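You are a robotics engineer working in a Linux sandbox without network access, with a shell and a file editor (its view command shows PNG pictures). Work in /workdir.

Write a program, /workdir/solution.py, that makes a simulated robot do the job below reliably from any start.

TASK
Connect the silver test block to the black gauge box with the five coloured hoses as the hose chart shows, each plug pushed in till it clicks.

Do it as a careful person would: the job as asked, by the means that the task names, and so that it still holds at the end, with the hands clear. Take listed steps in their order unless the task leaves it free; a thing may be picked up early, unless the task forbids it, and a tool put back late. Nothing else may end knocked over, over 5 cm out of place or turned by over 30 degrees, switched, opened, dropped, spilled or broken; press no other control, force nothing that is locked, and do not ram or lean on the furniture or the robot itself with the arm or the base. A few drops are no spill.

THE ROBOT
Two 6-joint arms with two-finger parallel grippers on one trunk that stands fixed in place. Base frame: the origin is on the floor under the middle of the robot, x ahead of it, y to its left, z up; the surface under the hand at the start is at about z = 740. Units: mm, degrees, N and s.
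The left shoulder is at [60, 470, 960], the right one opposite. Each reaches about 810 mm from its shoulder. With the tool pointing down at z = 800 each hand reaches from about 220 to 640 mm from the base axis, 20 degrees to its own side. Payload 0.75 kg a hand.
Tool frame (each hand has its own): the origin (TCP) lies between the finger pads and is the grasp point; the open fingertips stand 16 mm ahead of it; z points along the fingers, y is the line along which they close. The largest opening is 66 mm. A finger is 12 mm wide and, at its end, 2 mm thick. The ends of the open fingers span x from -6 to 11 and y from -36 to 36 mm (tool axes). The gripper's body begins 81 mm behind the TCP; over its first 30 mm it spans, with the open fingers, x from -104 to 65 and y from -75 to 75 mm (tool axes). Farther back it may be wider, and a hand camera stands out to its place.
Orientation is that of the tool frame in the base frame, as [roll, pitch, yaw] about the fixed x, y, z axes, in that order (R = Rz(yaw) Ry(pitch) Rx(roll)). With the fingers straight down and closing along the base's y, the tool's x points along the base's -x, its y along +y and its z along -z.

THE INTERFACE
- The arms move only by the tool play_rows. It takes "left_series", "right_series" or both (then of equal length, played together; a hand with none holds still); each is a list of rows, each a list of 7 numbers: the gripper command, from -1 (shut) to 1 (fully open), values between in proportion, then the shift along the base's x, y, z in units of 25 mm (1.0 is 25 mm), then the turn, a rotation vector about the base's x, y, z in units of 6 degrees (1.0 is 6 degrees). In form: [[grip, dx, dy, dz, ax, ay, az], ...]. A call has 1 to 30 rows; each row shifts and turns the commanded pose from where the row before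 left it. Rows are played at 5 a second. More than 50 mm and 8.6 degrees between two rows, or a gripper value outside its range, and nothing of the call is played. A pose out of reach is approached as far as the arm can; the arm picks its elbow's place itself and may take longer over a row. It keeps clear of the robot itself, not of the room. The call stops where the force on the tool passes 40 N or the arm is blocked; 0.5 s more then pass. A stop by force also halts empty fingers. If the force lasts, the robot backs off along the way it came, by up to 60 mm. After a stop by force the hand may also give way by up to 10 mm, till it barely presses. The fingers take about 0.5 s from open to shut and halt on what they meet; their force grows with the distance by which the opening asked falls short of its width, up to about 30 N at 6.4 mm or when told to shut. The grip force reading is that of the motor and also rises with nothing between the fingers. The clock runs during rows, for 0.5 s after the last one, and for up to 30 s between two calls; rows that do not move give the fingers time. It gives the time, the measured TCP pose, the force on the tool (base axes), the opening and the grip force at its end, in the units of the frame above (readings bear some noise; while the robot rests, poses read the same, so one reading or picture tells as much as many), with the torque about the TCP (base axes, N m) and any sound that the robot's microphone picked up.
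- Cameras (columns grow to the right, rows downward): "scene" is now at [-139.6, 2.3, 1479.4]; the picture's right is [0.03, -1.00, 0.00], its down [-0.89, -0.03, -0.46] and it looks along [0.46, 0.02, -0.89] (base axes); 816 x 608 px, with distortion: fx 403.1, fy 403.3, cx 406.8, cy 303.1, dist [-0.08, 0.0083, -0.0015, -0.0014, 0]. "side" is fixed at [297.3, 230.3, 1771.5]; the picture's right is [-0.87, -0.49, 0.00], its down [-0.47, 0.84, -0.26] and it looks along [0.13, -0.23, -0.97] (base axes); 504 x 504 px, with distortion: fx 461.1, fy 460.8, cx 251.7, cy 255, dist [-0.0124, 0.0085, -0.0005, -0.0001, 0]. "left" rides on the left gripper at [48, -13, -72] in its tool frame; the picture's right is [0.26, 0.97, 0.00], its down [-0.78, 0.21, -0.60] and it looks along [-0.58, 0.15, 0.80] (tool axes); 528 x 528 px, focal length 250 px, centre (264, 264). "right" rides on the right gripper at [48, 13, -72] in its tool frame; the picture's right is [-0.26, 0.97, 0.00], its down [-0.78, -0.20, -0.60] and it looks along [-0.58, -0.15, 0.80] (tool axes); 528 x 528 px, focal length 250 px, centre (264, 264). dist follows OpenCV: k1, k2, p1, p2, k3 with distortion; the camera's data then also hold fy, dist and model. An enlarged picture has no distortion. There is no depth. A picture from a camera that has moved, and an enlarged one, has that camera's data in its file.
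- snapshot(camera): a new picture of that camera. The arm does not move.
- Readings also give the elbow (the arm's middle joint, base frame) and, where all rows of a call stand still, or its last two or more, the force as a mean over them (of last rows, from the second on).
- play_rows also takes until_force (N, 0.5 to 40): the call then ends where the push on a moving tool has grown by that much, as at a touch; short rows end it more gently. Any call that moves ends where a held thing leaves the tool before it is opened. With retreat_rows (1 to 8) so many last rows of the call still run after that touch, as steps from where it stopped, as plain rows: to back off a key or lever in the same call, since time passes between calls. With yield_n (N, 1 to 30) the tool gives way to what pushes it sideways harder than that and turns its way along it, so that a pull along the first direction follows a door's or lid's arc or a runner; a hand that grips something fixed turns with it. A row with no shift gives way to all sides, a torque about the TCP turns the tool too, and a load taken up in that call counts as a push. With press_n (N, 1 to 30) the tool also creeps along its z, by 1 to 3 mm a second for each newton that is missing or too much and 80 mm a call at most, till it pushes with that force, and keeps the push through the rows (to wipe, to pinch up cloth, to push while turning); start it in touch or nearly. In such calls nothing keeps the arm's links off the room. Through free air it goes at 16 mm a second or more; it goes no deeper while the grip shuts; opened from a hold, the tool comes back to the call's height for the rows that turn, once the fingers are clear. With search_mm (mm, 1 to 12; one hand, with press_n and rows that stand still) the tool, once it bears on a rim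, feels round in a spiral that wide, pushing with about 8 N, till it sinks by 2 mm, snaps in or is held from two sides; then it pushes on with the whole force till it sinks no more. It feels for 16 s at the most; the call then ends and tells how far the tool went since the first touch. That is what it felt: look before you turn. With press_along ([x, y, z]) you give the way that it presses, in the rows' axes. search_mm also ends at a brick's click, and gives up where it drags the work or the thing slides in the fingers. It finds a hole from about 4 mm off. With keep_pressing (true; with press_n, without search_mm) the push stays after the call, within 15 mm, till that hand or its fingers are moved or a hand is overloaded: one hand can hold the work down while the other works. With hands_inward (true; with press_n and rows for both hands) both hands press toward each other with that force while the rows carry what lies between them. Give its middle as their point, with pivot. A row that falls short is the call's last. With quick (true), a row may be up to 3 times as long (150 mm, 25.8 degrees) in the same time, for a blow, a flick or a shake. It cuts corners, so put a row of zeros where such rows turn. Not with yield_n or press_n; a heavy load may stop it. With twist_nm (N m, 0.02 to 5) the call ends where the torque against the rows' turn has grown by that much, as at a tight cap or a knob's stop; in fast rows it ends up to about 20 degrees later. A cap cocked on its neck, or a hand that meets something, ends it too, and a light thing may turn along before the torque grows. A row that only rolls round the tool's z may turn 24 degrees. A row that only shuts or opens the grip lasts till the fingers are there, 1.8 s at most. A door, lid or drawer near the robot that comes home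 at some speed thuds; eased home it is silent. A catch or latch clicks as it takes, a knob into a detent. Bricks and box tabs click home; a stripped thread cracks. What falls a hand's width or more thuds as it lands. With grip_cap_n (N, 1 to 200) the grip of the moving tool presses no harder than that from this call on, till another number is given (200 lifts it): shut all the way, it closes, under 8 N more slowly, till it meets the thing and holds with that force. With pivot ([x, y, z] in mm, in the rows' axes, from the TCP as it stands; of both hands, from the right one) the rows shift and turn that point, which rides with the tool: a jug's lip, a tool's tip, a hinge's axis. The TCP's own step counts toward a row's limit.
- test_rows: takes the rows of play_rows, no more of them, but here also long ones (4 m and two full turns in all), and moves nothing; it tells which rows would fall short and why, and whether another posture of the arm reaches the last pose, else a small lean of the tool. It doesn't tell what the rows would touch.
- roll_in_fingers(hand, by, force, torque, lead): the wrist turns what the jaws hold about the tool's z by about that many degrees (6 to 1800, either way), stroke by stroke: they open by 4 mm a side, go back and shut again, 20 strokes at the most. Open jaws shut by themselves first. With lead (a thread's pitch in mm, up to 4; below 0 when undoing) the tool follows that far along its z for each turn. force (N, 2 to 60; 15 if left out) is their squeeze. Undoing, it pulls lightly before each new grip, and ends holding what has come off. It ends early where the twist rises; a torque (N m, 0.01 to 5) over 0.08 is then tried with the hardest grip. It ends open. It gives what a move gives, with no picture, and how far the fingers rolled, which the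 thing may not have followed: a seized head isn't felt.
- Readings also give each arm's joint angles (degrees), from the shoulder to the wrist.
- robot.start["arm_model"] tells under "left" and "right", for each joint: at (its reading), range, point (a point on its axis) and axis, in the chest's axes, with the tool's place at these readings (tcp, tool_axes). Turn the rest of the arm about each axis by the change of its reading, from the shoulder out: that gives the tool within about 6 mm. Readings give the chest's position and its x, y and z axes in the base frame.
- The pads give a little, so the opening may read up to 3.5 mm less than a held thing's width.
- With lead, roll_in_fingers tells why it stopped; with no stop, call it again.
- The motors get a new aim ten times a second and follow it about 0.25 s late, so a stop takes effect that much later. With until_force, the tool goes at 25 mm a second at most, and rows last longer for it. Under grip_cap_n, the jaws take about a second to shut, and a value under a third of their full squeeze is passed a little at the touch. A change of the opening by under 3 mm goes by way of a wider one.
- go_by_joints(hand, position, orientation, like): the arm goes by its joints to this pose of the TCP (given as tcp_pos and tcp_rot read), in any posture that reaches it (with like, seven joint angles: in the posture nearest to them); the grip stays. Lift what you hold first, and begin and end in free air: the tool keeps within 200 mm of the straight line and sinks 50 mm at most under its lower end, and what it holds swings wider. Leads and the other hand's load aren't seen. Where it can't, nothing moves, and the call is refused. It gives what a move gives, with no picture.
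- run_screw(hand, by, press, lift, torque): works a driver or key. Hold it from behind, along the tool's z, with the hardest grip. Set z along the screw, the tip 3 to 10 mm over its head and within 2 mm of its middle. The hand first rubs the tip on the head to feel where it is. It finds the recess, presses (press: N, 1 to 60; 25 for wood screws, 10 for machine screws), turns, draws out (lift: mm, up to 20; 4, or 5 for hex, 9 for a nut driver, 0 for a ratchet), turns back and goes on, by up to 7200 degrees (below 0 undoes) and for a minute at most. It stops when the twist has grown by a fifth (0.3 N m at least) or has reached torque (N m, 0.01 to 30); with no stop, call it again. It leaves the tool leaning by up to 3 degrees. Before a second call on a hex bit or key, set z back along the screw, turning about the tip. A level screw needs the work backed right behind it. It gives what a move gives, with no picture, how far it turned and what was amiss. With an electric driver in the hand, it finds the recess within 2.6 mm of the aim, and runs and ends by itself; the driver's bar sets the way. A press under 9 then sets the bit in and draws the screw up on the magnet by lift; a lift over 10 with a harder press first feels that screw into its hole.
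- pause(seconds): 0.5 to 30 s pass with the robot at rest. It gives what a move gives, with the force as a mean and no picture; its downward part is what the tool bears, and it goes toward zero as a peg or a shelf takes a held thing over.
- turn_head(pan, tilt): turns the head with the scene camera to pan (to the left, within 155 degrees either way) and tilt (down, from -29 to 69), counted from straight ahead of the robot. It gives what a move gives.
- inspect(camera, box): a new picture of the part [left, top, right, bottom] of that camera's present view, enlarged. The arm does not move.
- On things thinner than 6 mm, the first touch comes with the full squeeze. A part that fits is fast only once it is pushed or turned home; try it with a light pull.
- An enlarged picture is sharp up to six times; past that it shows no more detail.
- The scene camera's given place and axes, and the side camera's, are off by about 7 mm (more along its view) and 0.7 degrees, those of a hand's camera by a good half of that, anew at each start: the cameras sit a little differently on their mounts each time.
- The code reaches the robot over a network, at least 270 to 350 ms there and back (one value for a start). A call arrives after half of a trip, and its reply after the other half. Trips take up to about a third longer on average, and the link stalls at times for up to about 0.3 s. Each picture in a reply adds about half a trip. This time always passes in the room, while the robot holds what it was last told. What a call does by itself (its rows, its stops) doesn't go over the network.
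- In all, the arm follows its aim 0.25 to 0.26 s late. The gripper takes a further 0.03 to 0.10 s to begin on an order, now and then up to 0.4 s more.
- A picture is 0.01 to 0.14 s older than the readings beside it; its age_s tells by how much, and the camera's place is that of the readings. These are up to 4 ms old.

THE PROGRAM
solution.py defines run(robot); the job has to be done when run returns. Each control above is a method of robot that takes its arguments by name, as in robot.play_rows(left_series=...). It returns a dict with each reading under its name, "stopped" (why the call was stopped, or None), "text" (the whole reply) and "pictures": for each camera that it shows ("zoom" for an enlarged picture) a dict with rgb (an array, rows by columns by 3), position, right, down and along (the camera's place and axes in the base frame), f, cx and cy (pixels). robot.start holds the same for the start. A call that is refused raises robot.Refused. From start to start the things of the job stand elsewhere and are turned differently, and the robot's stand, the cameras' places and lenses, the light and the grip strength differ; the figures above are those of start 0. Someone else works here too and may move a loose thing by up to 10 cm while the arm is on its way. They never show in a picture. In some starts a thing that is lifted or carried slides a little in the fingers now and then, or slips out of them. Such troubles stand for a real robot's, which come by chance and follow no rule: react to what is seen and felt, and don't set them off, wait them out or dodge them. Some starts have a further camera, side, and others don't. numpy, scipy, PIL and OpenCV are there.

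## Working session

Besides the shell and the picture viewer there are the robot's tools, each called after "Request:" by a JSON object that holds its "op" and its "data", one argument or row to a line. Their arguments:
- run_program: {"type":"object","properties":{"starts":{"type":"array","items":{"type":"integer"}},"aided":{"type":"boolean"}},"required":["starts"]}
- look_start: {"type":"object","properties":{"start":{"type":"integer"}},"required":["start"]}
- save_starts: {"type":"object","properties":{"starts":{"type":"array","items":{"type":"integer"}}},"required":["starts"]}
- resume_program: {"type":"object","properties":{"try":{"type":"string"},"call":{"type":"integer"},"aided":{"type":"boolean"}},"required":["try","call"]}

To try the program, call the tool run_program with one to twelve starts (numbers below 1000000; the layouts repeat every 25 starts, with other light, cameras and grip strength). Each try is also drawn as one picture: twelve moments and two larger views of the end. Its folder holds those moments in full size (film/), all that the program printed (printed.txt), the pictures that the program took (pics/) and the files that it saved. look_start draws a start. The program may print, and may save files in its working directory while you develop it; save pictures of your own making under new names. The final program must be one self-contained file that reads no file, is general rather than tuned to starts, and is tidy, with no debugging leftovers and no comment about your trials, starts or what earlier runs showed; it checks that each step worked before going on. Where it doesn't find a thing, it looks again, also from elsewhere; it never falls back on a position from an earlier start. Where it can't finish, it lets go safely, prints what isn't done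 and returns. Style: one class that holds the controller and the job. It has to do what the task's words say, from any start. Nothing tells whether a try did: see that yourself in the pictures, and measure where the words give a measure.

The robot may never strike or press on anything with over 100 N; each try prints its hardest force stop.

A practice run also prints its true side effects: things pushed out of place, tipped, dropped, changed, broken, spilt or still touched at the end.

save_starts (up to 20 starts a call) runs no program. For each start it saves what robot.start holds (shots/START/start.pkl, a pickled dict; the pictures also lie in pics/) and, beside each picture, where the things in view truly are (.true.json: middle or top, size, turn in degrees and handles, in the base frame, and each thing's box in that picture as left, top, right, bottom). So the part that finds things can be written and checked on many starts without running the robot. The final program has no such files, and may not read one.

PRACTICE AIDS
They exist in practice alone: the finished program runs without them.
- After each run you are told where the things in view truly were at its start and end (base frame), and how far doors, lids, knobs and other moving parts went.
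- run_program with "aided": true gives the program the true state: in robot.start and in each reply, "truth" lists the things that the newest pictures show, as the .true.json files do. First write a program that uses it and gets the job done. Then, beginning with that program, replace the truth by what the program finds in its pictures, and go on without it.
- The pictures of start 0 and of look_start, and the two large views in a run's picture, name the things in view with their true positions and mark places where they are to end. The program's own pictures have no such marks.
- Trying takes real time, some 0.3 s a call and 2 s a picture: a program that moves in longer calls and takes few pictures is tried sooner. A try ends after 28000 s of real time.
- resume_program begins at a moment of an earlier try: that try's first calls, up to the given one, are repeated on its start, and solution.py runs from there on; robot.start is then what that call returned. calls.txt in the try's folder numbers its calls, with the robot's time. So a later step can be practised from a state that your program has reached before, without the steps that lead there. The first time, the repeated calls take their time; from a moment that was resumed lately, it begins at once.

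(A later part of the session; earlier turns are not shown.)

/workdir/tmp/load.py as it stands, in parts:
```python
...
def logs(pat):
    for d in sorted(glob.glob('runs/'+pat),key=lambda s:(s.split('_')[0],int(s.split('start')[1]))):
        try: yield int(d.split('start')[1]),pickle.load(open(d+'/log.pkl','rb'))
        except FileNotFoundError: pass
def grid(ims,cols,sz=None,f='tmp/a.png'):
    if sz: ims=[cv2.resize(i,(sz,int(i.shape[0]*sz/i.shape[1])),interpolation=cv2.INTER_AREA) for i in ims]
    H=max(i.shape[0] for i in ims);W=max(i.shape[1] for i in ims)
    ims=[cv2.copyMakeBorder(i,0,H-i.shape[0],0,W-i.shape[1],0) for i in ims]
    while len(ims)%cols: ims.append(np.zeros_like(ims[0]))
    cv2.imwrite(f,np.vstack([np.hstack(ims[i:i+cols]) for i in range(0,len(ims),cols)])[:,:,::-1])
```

View /workdir/tmp/a.png

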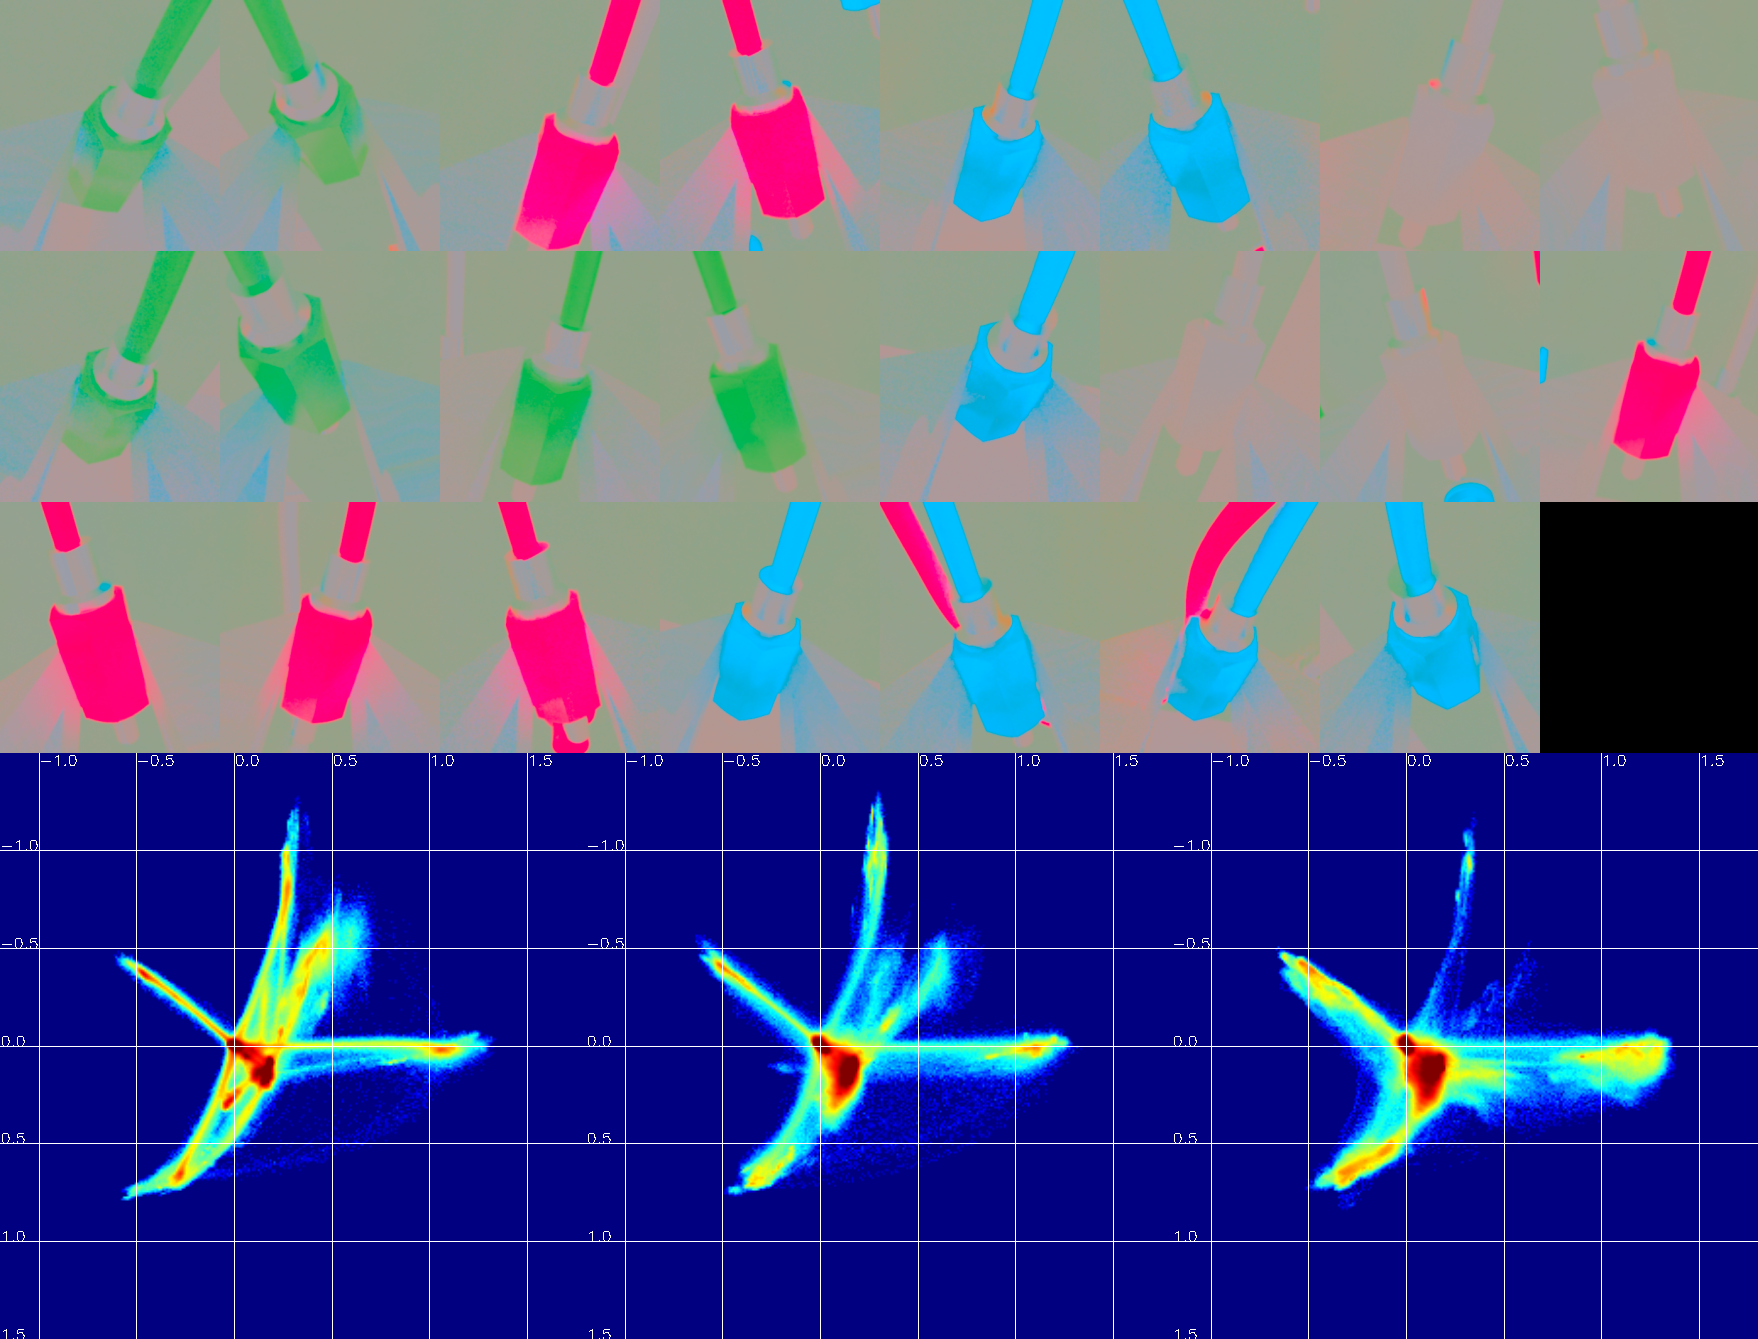

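```bash
cd /workdir; cat > tmp/vis.py <<'E'
import numpy as np, cv2
from scipy.spatial.transform import Rotation as Rot
from scipy import ndimage
np.set_printoptions(precision=2,suppress=True,linewidth=200)
def ramp(x,a,b): return np.clip((x-a)/(b-a),0,1)
class View:
    def __init__(s,p,cast=None):
        s.rgb=p['rgb'].astype(np.float32); s.pos=np.array(p['position'],float)
        s.R=Rot.from_matrix(np.array([p['right'],p['down'],p['along']]).T).as_matrix()
        s.f=p['f']; s.c=np.array([p['cx'],p['cy']])-0.5
        l=np.log(np.maximum(cv2.GaussianBlur(s.rgb,(0,0),1.0)-np.float32([0,2,11]),8))
        a,b,s.l=l[...,0]-l[...,1],l[...,2]-l[...,1],l[...,1]
        if cast is None:
            m=(a+b<-0.25)&(a<-0.02)&(b<-0.1)&(s.l>3.8); f=np.c_[a[m],b[m]]; cast=np.median(f,0)
            for i in range(3): cast=np.median(f[np.linalg.norm(f-cast,axis=1)<0.08],0)
        s.cast=cast; s.a,s.b=a-cast[0],b-cast[1]
        m=np.hypot(s.a,s.b)<0.06
        s.l=s.l-(np.percentile(s.l[m],70) if m.sum()>500 else 4.6)
    def like(s,c):
        a,b=s.a,s.b
        if c=='red': m=ramp(a,.45,.8)*ramp(b,-.35,-.2)
        if c=='yellow': m=ramp(-b,.35,.7)*ramp(a,.55,.42)
        if c=='green': m=ramp(-.8*a-.6*b,.06,.26)*ramp(a,0,-.08)
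        if c=='blue': m=ramp(-.55*a+.83*b,.3,.52)
        if c=='white': m=ramp(np.hypot(a-.15,b-.15),.17,.1)*ramp(s.l,-.45,0.05)
        return m.astype(np.float32)
    def project(s,P):
        v=(P-s.pos)@s.R
        return v[...,:2]/v[...,2:]*s.f+s.c
    def sample(s,u,img=None):
        u=u.astype(np.float32)
        return cv2.remap(s.rgb if img is None else img,u[...,0],u[...,1],cv2.INTER_LINEAR,borderMode=cv2.BORDER_REPLICATE)
    def ray(s,u):
        d=s.R@np.r_[(np.array(u)-s.c)/s.f,1]; return d/np.linalg.norm(d)
def plug_edges(eye,L=14.,r0=7.1,k=0.58,rc0=6.0,a=7.5):
    """x: towards pin. returns points, tangents, outward (0 for inner edges), kind"""
    P=[];T=[];K=[];O=[]
    rc=a/np.cos(np.pi/6)
    ang=np.pi/3*np.arange(6)
    n=np.c_[0*ang,np.cos(ang),np.sin(ang)]; t=np.c_[0*ang,-np.sin(ang),np.cos(ang)]
    vis=n@eye>a
    X=np.array([1.,0,0])
    for i in range(6):
        j=(i+1)%6
        if vis[i] or vis[j]:
            for x in np.linspace(-12,12,21):
                P.append(a*n[i]+t[i]*rc/2+X*x);T.append(X);K.append(0 if vis[i] and vis[j] else 1);O.append((n[i]+n[j])*K[-1])
        if n[i]@eye>a+0.15*np.linalg.norm(eye):
            for sg in(1,-1):
                for w in np.linspace(-3.6,3.6,11):
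                    rho=np.hypot(a,w)
                    P.append(a*n[i]+t[i]*w+X*sg*(L-(rho-r0)*k));T.append(t[i]-X*sg*k*w/rho);K.append(2 if sg>0 else 3);O.append(X*(sg>0))
    for b in np.arctan2(eye[2],eye[1])+np.linspace(-1.1,1.1,21):
        P.append([-L,rc0*np.cos(b),rc0*np.sin(b)]);T.append([0,-np.sin(b),np.cos(b)]);K.append(4);O.append(-X)
    return np.array(P),np.array(T),np.array(O),np.array(K)
def socket_edges(eye,Ro=10.5,Ri=5.2):
    P=[];T=[];O=[];K=[]
    for i in range(6):
        n=np.array([0,np.cos(i*np.pi/3),np.sin(i*np.pi/3)]);t=np.cross([1,0,0],n)
        for r,sg,m in((Ro,1,12),(Ri,-1,6)):
            for w in np.linspace(-.4,.4,m):
                P.append(n*r*.866+t*w*r);T.append(t);O.append(n*sg);K.append(int(sg<0))
    return np.array(P),np.array(T),np.array(O),np.array(K)
def draw(v,P,col=(255,0,255),im=None,k=1):
    if im is None: im=cv2.resize(np.clip(v.rgb,0,255).astype('uint8'),None,fx=k,fy=k,interpolation=cv2.INTER_CUBIC)
    for u in v.project(P): cv2.circle(im,tuple(np.round(((u+.5)*k-.5)*8).astype(int)),10,col,-1,cv2.LINE_AA,3)
    return im
def search(v,P,T,O,span,M):
    u=v.project(P); t=v.project(P+0.1*T)-u; t/=np.linalg.norm(t,axis=1)[:,None]
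    n=np.c_[-t[:,1],t[:,0]]
    side=np.sign(((v.project(P+0.1*O)-u)*n).sum(1)); n[side<0]*=-1
    s=np.arange(-span-5,span+6.)
    g=u[:,None]+s[None,:,None]*n[:,None]
    prof=sum(v.sample(g+k*t[:,None]) for k in(-3,-1.5,0,1.5,3))/5
    m=sum(v.sample(g+k*t[:,None],M) for k in(-2,0,2))/3
    G=np.linalg.norm(ndimage.gaussian_filter1d(prof,1.0,axis=1,order=1,mode='nearest'),axis=2)
    mi,mo=(np.roll(m,3,1)+np.roll(m,4,1))/2,(np.roll(m,-3,1)+np.roll(m,-4,1))/2
    S=G/(G+1.5)*np.where(side[:,None]!=0,np.clip(1.5*(mi-mo),0,1),np.minimum(mi,mo)*(span<10))
    peak=(G>=np.roll(G,1,1))&(G>=np.roll(G,-1,1))&(abs(s)<=span)
    S=S*peak
    j=np.clip((S*(1-0.5*(s/(span+6))**2)).argmax(1),1,len(s)-2); i=np.arange(len(P))
    a,b,c=G[i,j-1],G[i,j],G[i,j+1]
    off=s[j]+np.clip(0.5*(a-c)/np.minimum(a-2*b+c,-1e-6),-.5,.5)
    h,w=v.rgb.shape[:2]
    ins=(u[:,0]>3)&(u[:,1]>3)&(u[:,0]<w-4)&(u[:,1]<h-4)
    return u+off[:,None]*n,n,S[i,j]*ins
def fit(v,model,M,p,R,sig,spans=(14,8,4,3),start=None):
    p0,R0=p.copy(),R.copy()
    if start: p,R=start
    for span in spans:
        P,T,O,K=model(R.T@(v.pos-p))
        q,n,w=search(v,P@R.T+p,T@R.T,O@R.T,span,M)
        for it in range(5):
            def res(d): return ((v.project(P@(R@Rot.from_rotvec(d[3:]).as_matrix()).T+p+R0@d[:3])-q)*n).sum(1)
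            r=res(np.zeros(6)); J=np.array([(res(e*1e-4)-r)/1e-4 for e in np.eye(6)]).T
            c=max(0.5,span/6)
            W=w/(1+(r/c)**2)/c**2*0.3
            d0=np.r_[R0.T@(p-p0),Rot.from_matrix(R0.T@R).as_rotvec()]
            H=J.T@(J*W[:,None])+np.diag(1/sig**2)
            d=-np.linalg.solve(H,J.T@(W*r)+d0/sig**2)
            p=p+R0@d[:3];R=R@Rot.from_rotvec(d[3:]).as_matrix()
    r=res(np.zeros(6))
    return p,R,float(np.mean(w/(1+(r/0.8)**2))),dict(P=P,K=K,r=r,w=w,q=q,n=n,sd=np.sqrt(np.diag(np.linalg.inv(H))))
def pose(r,h):
    return np.array(r[h+'_tcp_pos'],float), Rot.from_euler('xyz',r[h+'_tcp_rot'],degrees=True).as_matrix()
def tool_view(p,h,cast=None):
    v=View(p,cast); s=-1 if h=='left' else 1
    v.pos=np.array([48,13*s,-72.])
    v.R=Rot.from_matrix(np.array([[-.26*s,.97,0],[-.78,-.205*s,-.6],[-.58,-.15*s,.8]]).T).as_matrix()
    return v
E
cat > tmp/f1.py <<'E'
import sys; sys.path.insert(0,'tmp')
from vis import *; from load import *
import itertools,time
ims=[];out=[]
sig=np.r_[6,3,6,np.radians([3,15,2])]
for s,L in logs('007*'):
    P=[l for l in L if l[0]=='pic']
    for l,w in zip(P[8:10],P[6:8]):
        h=l[1]; gap=l[3][h+'_finger_gap']
        if gap<10: continue
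        v=tool_view(l[2],h,View(w[2]).cast); best=None
        c=max(['red','green','blue','yellow','white'],key=lambda c:v.like(c)[170:260,230:300].mean())
        M=v.like(c); pitch=Rot.from_matrix(pose(l[3],h)[1]).as_euler('xyz',degrees=True)[1]
        for x,z,pt in itertools.product((-4,2,8),(7,),(0,-15,-30)):
            R=np.diag([-1.,1,-1])@Rot.from_euler('xy',[0 if gap<15 else 30,-pt],degrees=True).as_matrix()
            f=fit(v,plug_edges,M,np.array([x,0,z],float),R,sig,spans=(40,25,14,8,4,3))
            if best is None or f[2]>best[2]: best=f
        p,R,q,d=best
        print(s,h,c,gap,round(pitch),p,Rot.from_matrix(np.diag([-1.,1,-1])@R).as_euler('xyz',degrees=True),round(q,2),np.array([np.median(d['r'][(d['K']==k)]) for k in range(5)]))
        ims.append(draw(v,d['P']@R.T+p)[:400,90:440]); out.append((v,M,p,R,q))
grid(ims,6,300); pickle.dump(out,open('tmp/f1.pkl','wb'))
E
time python3 tmp/f1.py
```

```text
25 left green 15.8 30 [ 5.67 -0.64  5.96] [26.48 26.41 -0.23] 0.42 [ 0.06  1.21 -0.02 -0.48  0.04]
25 right green 15.8 29 [ 9.08  1.49 10.82] [27.44 33.84  0.8 ] 0.49 [ 0.04  0.33  0.01  0.91 -0.04]
26 left red 13.9 0 [-0.73  3.41  5.09] [ 3.41  2.66 -0.11] 0.5 [ 0.18  0.03 -0.15 -0.24 -0.24]
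26 right red 13.9 0 [2.89 3.51 9.54] [-3.9   6.35 -0.96] 0.55 [-0.02 -0.15  0.24 -1.05  0.38]
27 left blue 14.1 14 [-2.45  1.53 15.86] [-0.34 14.47  1.13] 0.47 [ 0.49  0.08 -0.11 -0.42  0.07]
27 right blue 14.1 15 [ 3.1  -0.36  7.7 ] [-3.22 16.62  0.06] 0.52 [ 0.01 -0.01 -0.04 -0.03  6.48]
28 left white 13.9 -1 [4.65 0.56 6.69] [1.71 3.13 0.19] 0.51 [-0.15 -0.05  0.03 -0.57  0.29]
28 right white 13.8 0 [10.38  2.43 10.26] [-0.44  5.1  -1.34] 0.45 [ 0.33 -0.19  0.18 -1.05  1.52]
29 left green 14.1 29 [ 2.89 -1.83  8.37] [ 0.34 29.04 -1.69] 0.5 [ 0.74  0.05  0.01  0.47 -0.04]
29 right green 14.1 29 [16.58 -1.41  3.15] [ 0.82 29.26 -0.49] 0.54 [ 0.07 -0.05  0.01 -0.43  0.06]
30 left green 14.1 0 [-2.5  -0.95 11.57] [0.57 0.89 0.89] 0.52 [ 0.07 -0.02 -0.03 -1.6   0.81]
30 right green 14.1 0 [ 1.51 -1.45 11.78] [-0.45  5.19  0.17] 0.51 [ 0.32 -0.03  0.15 -0.83  0.38]
31 left blue 13.9 30 [ 8.3  -0.02 10.65] [ 0.78 30.85  0.38] 0.47 [ 0.27  0.1   0.01 -0.06  0.  ]
32 left white 15.8 0 [ 5.96 -1.39 14.16] [31.75  3.9   0.35] 0.34 [ 0.06  0.92  0.13 -0.22  2.02]
32 right white 15.8 0 [ 2.77  1.83 14.05] [28.81  4.86 -0.54] 0.4 [-0.03  1.09  0.71 -0.7   0.57]
33 left red 13.9 0 [-0.96  1.16 19.94] [2.57 6.   0.85] 0.51 [-0.16 -0.04  0.11 -0.54  0.47]
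33 right red 13.9 0 [ 4.19 -0.25  8.74] [-1.68  3.83 -0.78] 0.51 [ 0.17 -0.15  0.05 -1.05  0.3 ]
34 left red 13.8 0 [ 1.19 -1.87 11.42] [0.34 4.81 2.39] 0.5 [ 0.01  0.   -0.05 -0.21  0.29]
34 right red 13.8 0 [2.69 2.52 9.1 ] [-0.02  6.53 -1.36] 0.5 [ 0.13 -0.08  0.21 -0.54  0.2 ]
35 left blue 14.0 15 [-1.29 -3.64 13.86] [ 1.41 14.17 -0.24] 0.57 [ 0.1   0.04 -0.04  0.24 -0.03]
35 right blue 14.0 15 [-2.95  2.21 10.49] [-2.57  8.95  1.03] 0.54 [ 0.18  0.15 -0.01  0.63 -0.03]
36 left blue 13.9 30 [-1.29  0.02 13.22] [-3.5  23.19 -1.96] 0.47 [ 0.39  0.19  0.03  1.48 -0.01]
36 right blue 14.9 30 [ 2.88  3.11 11.49] [ 1.46 26.6  -1.83] 0.35 [1.96 0.09 0.81 0.07 0.12]
real	0m8.440s
user	0m7.071s
sys	0m0.807s
```

View /workdir/tmp/a.png

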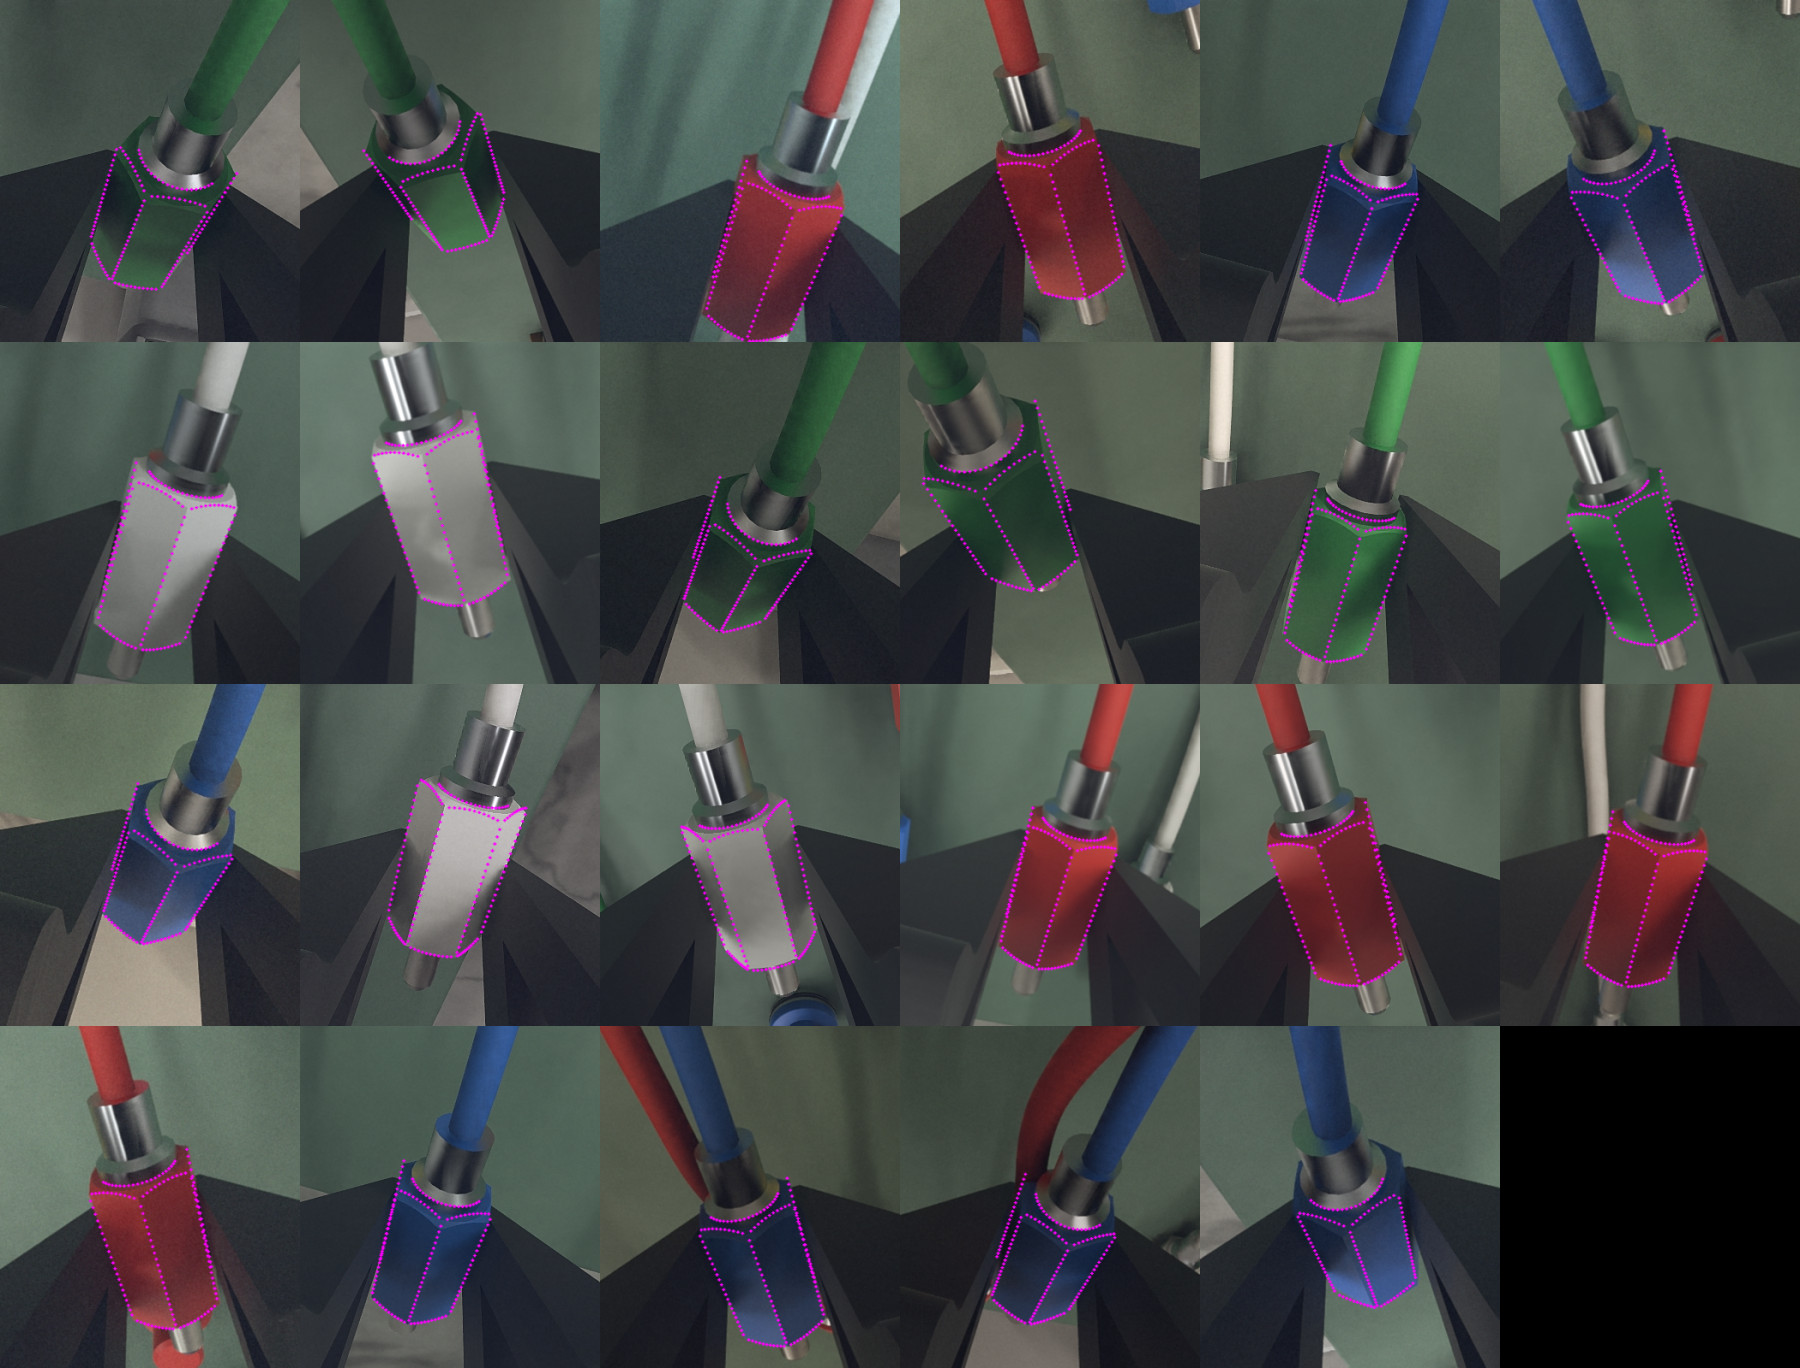

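```bash
cd /workdir; cat > tmp/f3.py <<'E'
import sys; sys.path.insert(0,'tmp')
from vis import *; from load import *
from scipy.optimize import least_squares
out=pickle.load(open('tmp/f1.pkl','rb'))[:-1]
sig=np.r_[16,13,16,np.radians([13,15,12])]
sh=np.array([14,7.1,.58,6.0])
for rnd in range(5):
    A=[];b=[];new=[];Q=[]
    for v,M,p,R,q in out:
        mod=lambda e,s=sh:plug_edges(e,*s)
        p,R,q,d=fit(v,mod,M,p,R,sig,spans=(5,4,3,3)); new.append((v,M,p,R,q));Q.append(q)
        eye=R.T@(v.pos-p)
        def res(x): return ((v.project(plug_edges(eye,*(sh+x[6:]))[0]@(R@Rot.from_rotvec(x[3:6]).as_matrix()).T+p+x[:3])-d['q'])*d['n']).sum(1)
        if len(plug_edges(eye)[0])!=len(d['q']): continue
        r=res(np.zeros(10));J=np.array([(res(e*1e-4)-r)/1e-4 for e in np.eye(10)]).T
        W=np.sqrt(d['w']/(1+(r/.7)**2));J*=W[:,None];r=r*W
        Pj=np.eye(len(r))-J[:,:6]@np.linalg.pinv(J[:,:6])
        A.append(Pj@J[:,6:]);b.append(Pj@r)
    A=np.vstack(A);b=np.hstack(b);sh=sh-1.5*np.linalg.lstsq(A,b,rcond=None)[0];out=new
    print(sh.round(3).tolist(),np.mean(Q),np.sqrt(np.diag(np.linalg.inv(A.T@A)))*b.std())
for v,M,p,R,q in out: print(p,Rot.from_matrix(np.diag([-1.,1,-1])@R).as_euler('xyz',degrees=True),round(q,2))
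E
time python3 tmp/f3.py
```

```text
[13.52, 7.281, 0.574, 5.935] 0.49032241718914765 [0.02 0.02 0.01 0.01]
[13.394, 7.266, 0.561, 5.939] 0.507484708240081 [0.02 0.02 0.01 0.01]
[13.37, 7.256, 0.559, 5.946] 0.5094392130174277 [0.01 0.02 0.01 0.01]
[13.373, 7.254, 0.56, 5.952] 0.509655006394457 [0.01 0.02 0.01 0.01]
[13.376, 7.253, 0.561, 5.955] 0.5094677283074712 [0.01 0.02 0.01 0.01]
[ 6.12 -0.76  5.24] [26.02 25.39 -0.54] 0.42
[ 9.09  1.49 10.79] [27.55 32.63  1.11] 0.48
[-0.88  3.39  4.96] [ 3.55 -0.27 -0.95] 0.47
[2.82 3.51 9.43] [-3.99  3.3  -0.6 ] 0.67
[-2.75  1.56 16.15] [-0.65 11.84  0.6 ] 0.45
[ 3.18 -0.31  7.46] [-3.12 14.84  0.52] 0.52
[4.63 0.54 6.5 ] [ 1.92 -0.   -0.4 ] 0.49
[10.21  2.42 10.24] [-0.56  1.29 -0.72] 0.55
[ 3.02 -1.88  8.16] [-0.03 27.9  -2.14] 0.49
[16.63 -1.37  3.01] [ 1.05 27.75  0.07] 0.53
[-2.73 -0.95 11.48] [ 0.66 -2.96  0.38] 0.52
[ 1.51 -1.41 11.59] [-0.48  2.15  0.8 ] 0.57
[ 8.45 -0.1  10.37] [ 0.39 29.65 -0.1 ] 0.47
[ 5.92 -1.47 13.72] [31.81  0.37 -0.34] 0.39
[ 3.06  1.9  13.59] [28.7   2.62 -0.2 ] 0.5
[-1.18  1.17 19.96] [2.58 2.74 0.32] 0.57
[4.62 0.02 7.8 ] [-1.06  1.3  -0.32] 0.62
[ 1.2  -1.92 11.16] [0.25 1.78 2.06] 0.51
[2.81 2.59 8.74] [-0.09  3.89 -1.13] 0.53
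[-1.26 -3.68 13.7 ] [ 1.21 11.95 -0.65] 0.53
[-2.9   2.27 10.27] [-2.37  6.39  1.59] 0.47
[-1.18 -0.05 12.99] [-3.92 21.71 -2.51] 0.46
real	0m4.268s
user	0m3.748s
sys	0m0.162s
```

```bash
cd /workdir; sed -i 's/L=14.,r0=7.1,k=0.58,rc0=6.0/L=13.4,r0=7.25,k=0.56,rc0=5.97/' tmp/vis.py; cat > tmp/f4.py <<'E'
import sys; sys.path.insert(0,'tmp')
from vis import *; from load import *
L6=pickle.load(open('runs/006_start0/log.pkl','rb')); P6=[l for l in L6 if l[0]=='pic']
L=pickle.load(open('runs/010_start0/log.pkl','rb')); P=[l for l in L if l[0]=='pic']
sig=np.r_[6,3,6,np.radians([3,15,2])]; F=np.diag([-1.,1,-1])
ims=[]
def ring(x,r,a=np.linspace(0,2*np.pi,40)): return np.c_[x+0*a,r*np.cos(a),r*np.sin(a)]
for h,k,kk in (('left',-4,1),('right',-3,3)):
    cast=View(P6[k-2][2]).cast
    v=tool_view(P6[k][2],h,cast)
    p,R,q,d=fit(v,plug_edges,v.like('yellow'),np.array([3,0,8.]),F,sig,spans=(40,40,25,14,8,4,3))
    print(h,p,Rot.from_matrix(F@R).as_euler('xyz',degrees=True),q)
    v=tool_view(P[kk][2],h,cast); v.rgb=(v.rgb/255)**.6*255
    im=draw(v,d['P']@R.T+p,k=2)
    for x,r,c in((21,2.5,(255,0,0)),(23,2.5,(0,255,0)),(25,1.5,(0,0,255))): draw(v,ring(x,r)@R.T+p,c,im,k=2)
    u=(v.project(p+R[:,0]*20)*2).astype(int); ims.append(im[max(0,u[1]-300):u[1]+300,u[0]-300:u[0]+300])
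    v=tool_view(P[kk-1][2],h,cast); v.rgb=(v.rgb/255)**.6*255
    im=draw(v,d['P']@R.T+p,k=2)
    for x,r,c in((-16,6,(255,0,0)),(-25,4.25,(0,255,0)),(-25,3,(0,0,255))): draw(v,ring(x,r)@R.T+p,c,im,k=2)
    u=(v.project(p-R[:,0]*20)*2).astype(int); ims.append(im[max(0,u[1]-400):u[1]+300,u[0]-300:u[0]+300])
grid(ims,4,450)
E
python3 tmp/f4.py
```

```text
left [ 5.11 -1.04 16.59] [-0.42 -0.3   0.56] 0.6260473423327225
right [ 1.96 -3.22  9.55] [-2.52  1.85 -0.54] 0.5659782372703023
```

View /workdir/tmp/a.png

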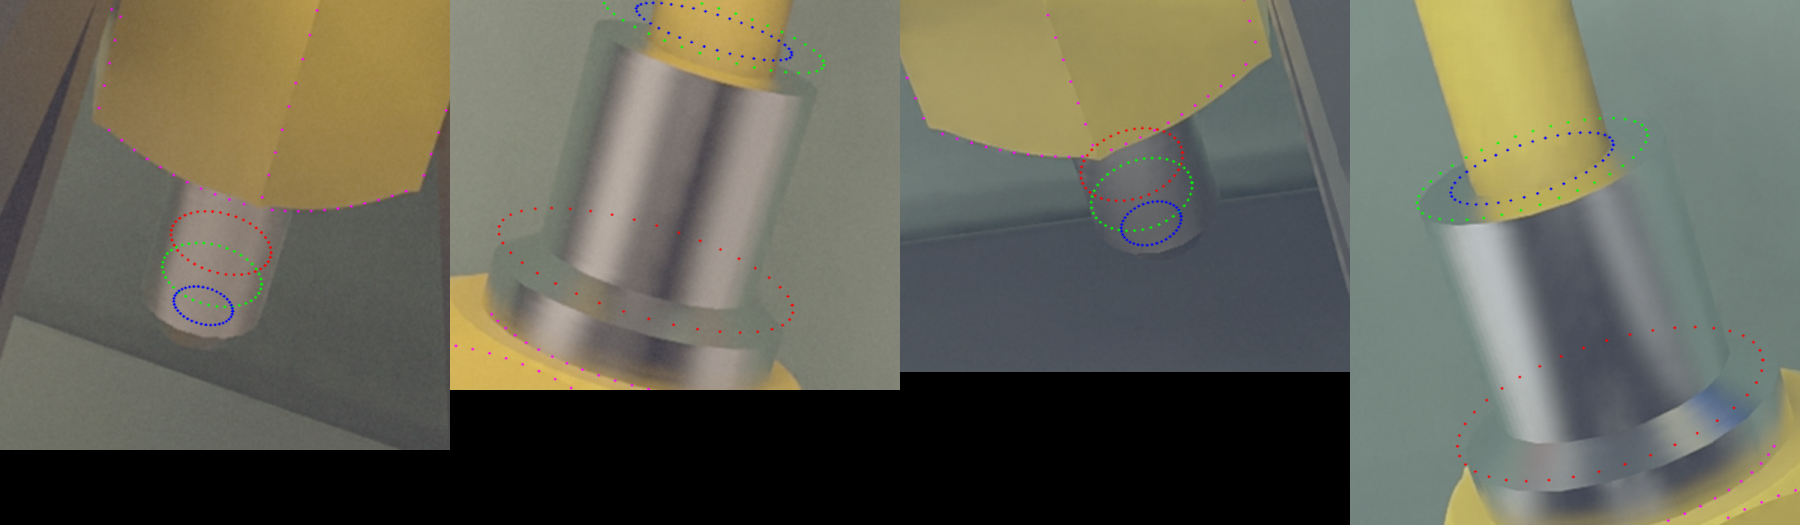

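```bash
cd /workdir; cat >> tmp/vis.py <<'E'
def find_socket(v,p,R,model,hide=None):
    """p,R: guess, x into the box"""
    M=(-v.b/0.35).astype(np.float32)
    u0=v.project(p); ang=np.pi/6+np.pi/3*np.arange(6)
    def hexa(r): return v.project(p+np.c_[0*ang,r*np.cos(ang),r*np.sin(ang)]@R.T)-u0
    n=int(abs(hexa(14)).max())+2; T=[]
    for r in (13,10,5):
        t=np.zeros((2*n+1,2*n+1),np.float32); cv2.fillConvexPoly(t,np.round(hexa(r)+n).astype(np.int32),1); T.append(t)
    ring=T[1]-T[2]; Y=np.clip(M,-1,2.5); W=np.ones_like(Y) if hide is None else 1-hide
    def mean(k): return cv2.filter2D(Y*W,-1,k/k.sum(),borderType=cv2.BORDER_CONSTANT)/(cv2.filter2D(W,-1,k/k.sum(),borderType=cv2.BORDER_CONSTANT)+.05)
    S=np.minimum(mean(ring)-mean(T[0]-T[1]),mean(ring)-mean(T[2]))
    j,i=np.unravel_index(S.argmax(),S.shape)
    p=v.pos+v.ray((i,j))*np.linalg.norm(p-v.pos)
    return fit(v,model,M,p,R,np.r_[8,8,8,np.radians([4,5,5])],spans=(16,10,6,4,3))
E
cat > tmp/f5.py <<'E'
import sys; sys.path.insert(0,'tmp')
from vis import *; from load import *
L6=pickle.load(open('runs/006_start0/log.pkl','rb')); P6=[l for l in L6 if l[0]=='pic']
L=pickle.load(open('runs/010_start0/log.pkl','rb')); P=[l for l in L if l[0]=='pic']
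sig=np.r_[6,3,6,np.radians([3,15,2])]; F=np.diag([-1.,1,-1])
ims=[]
for h,k,pics in (('left',-4,P[4:]),('right',-3,P[3:4])):
    cast=View(P6[k-2][2]).cast
    v=tool_view(P6[k][2],h,cast)
    p,R,q,d=fit(v,plug_edges,v.like('yellow'),np.array([3,0,8.]),F,sig,spans=(40,40,25,14,8,4,3))
    for l in [P6[k]]+pics:
        v=tool_view(l[2],h,cast)
        hide=np.zeros(v.a.shape,np.float32); cv2.fillConvexPoly(hide,cv2.convexHull(v.project(d['P']@R.T+p).astype(np.int32)),1); hide=cv2.dilate(hide,np.ones((9,9)))
        ps,Rs,qs,ds=find_socket(v,p+R[:,0]*35,R,socket_edges,hide)
        tp,tR=pose(l[3],h)
        print(h,R.T@(ps-p),Rot.from_matrix(R.T@Rs).as_euler('xyz',degrees=True),round(qs,2),np.array([np.median(ds['r'][(ds['K']==k)&(ds['w']>.3)]) for k in range(2)]),ds['sd'][:3],'world',tp+tR@ps,[t['centre'] for t in l[4] if t['name']=='yellow test plug'][h=='right'])
        u=v.project(ps).astype(int); ims.append(draw(v,ds['P']@Rs.T+ps)[max(0,u[1]-150):u[1]+150,max(0,u[0]-150):u[0]+150])
grid(ims,6,300)
E
python3 tmp/f5.py
```

```text
left [54.49 -7.26 -2.43] [ 3.39 -1.3  -8.04] 0.51 [0.07 0.32] [1.16 0.13 1.07] world [540.43 120.62 763.78] [487.0, 123.0, 775.0]
left [43.33 -5.47 -0.79] [ 4.07 -1.83 -7.55] 0.47 [0.07 0.98] [0.56 0.08 0.57] world [539.48 121.59 763.52] [497.0, 124.0, 774.0]
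left [38.73 -6.49 -3.21] [ 3.63 -1.11 -7.63] 0.45 [0.06 0.53] [0.67 0.1  0.74] world [539.64 122.26 762.3 ] [502.0, 126.0, 775.0]
left [34.43 -5.06 -1.13] [ 3.91 -1.55 -7.76] 0.48 [0.06 0.68] [0.58 0.1  0.66] world [539.19 122.95 762.09] [506.0, 126.0, 773.0]
left [30.82 -4.3  -0.04] [ 4.41 -1.88 -6.63] 0.47 [-0.01  0.16] [0.53 0.1  0.63] world [538.11 122.76 763.17] [509.0, 125.0, 773.0]
left [28.06 -3.76 -1.05] [ 4.37 -1.77 -6.6 ] 0.41 [0.01 0.09] [0.47 0.1  0.6 ] world [538.18 123.62 762.91] [511.0, 126.0, 774.0]
left [26.36 -3.99  1.16] [ 4.54 -3.19 -6.79] 0.43 [0.01 0.26] [0.34 0.07 0.43] world [536.65 122.66 764.76] [511.0, 126.0, 774.0]
left [26.36 -2.12  0.87] [ 4.43 -3.62 -5.71] 0.45 [0.03 0.32] [0.31 0.07 0.4 ] world [537.24 122.7  764.66] [512.0, 124.0, 774.0]
left [31.21  0.35 -5.01] [ 4.66  0.7  -5.01] 0.44 [0.02 0.12] [0.23 0.04 0.29] world [541.95 124.75 758.84] [512.0, 123.0, 774.0]
left [26.95  0.47 -2.7 ] [ 4.51 -3.01 -5.49] 0.51 [0.01 1.62] [0.2  0.04 0.26] world [538.75 123.68 762.79] [513.0, 122.0, 776.0]
right [46.56 -5.88  6.26] [ 5.33 -1.8  -2.09] 0.7 [-0.02 -1.28] [0.37 0.08 0.29] world [ 523.87 -252.75  775.7 ] [478.0, -250.0, 770.0]
right [46.66 -5.9   6.2 ] [ 5.43 -1.8  -2.08] 0.66 [0.03 1.94] [0.17 0.03 0.13] world [ 523.97 -252.86  775.73] [478.0, -250.0, 770.0]
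```

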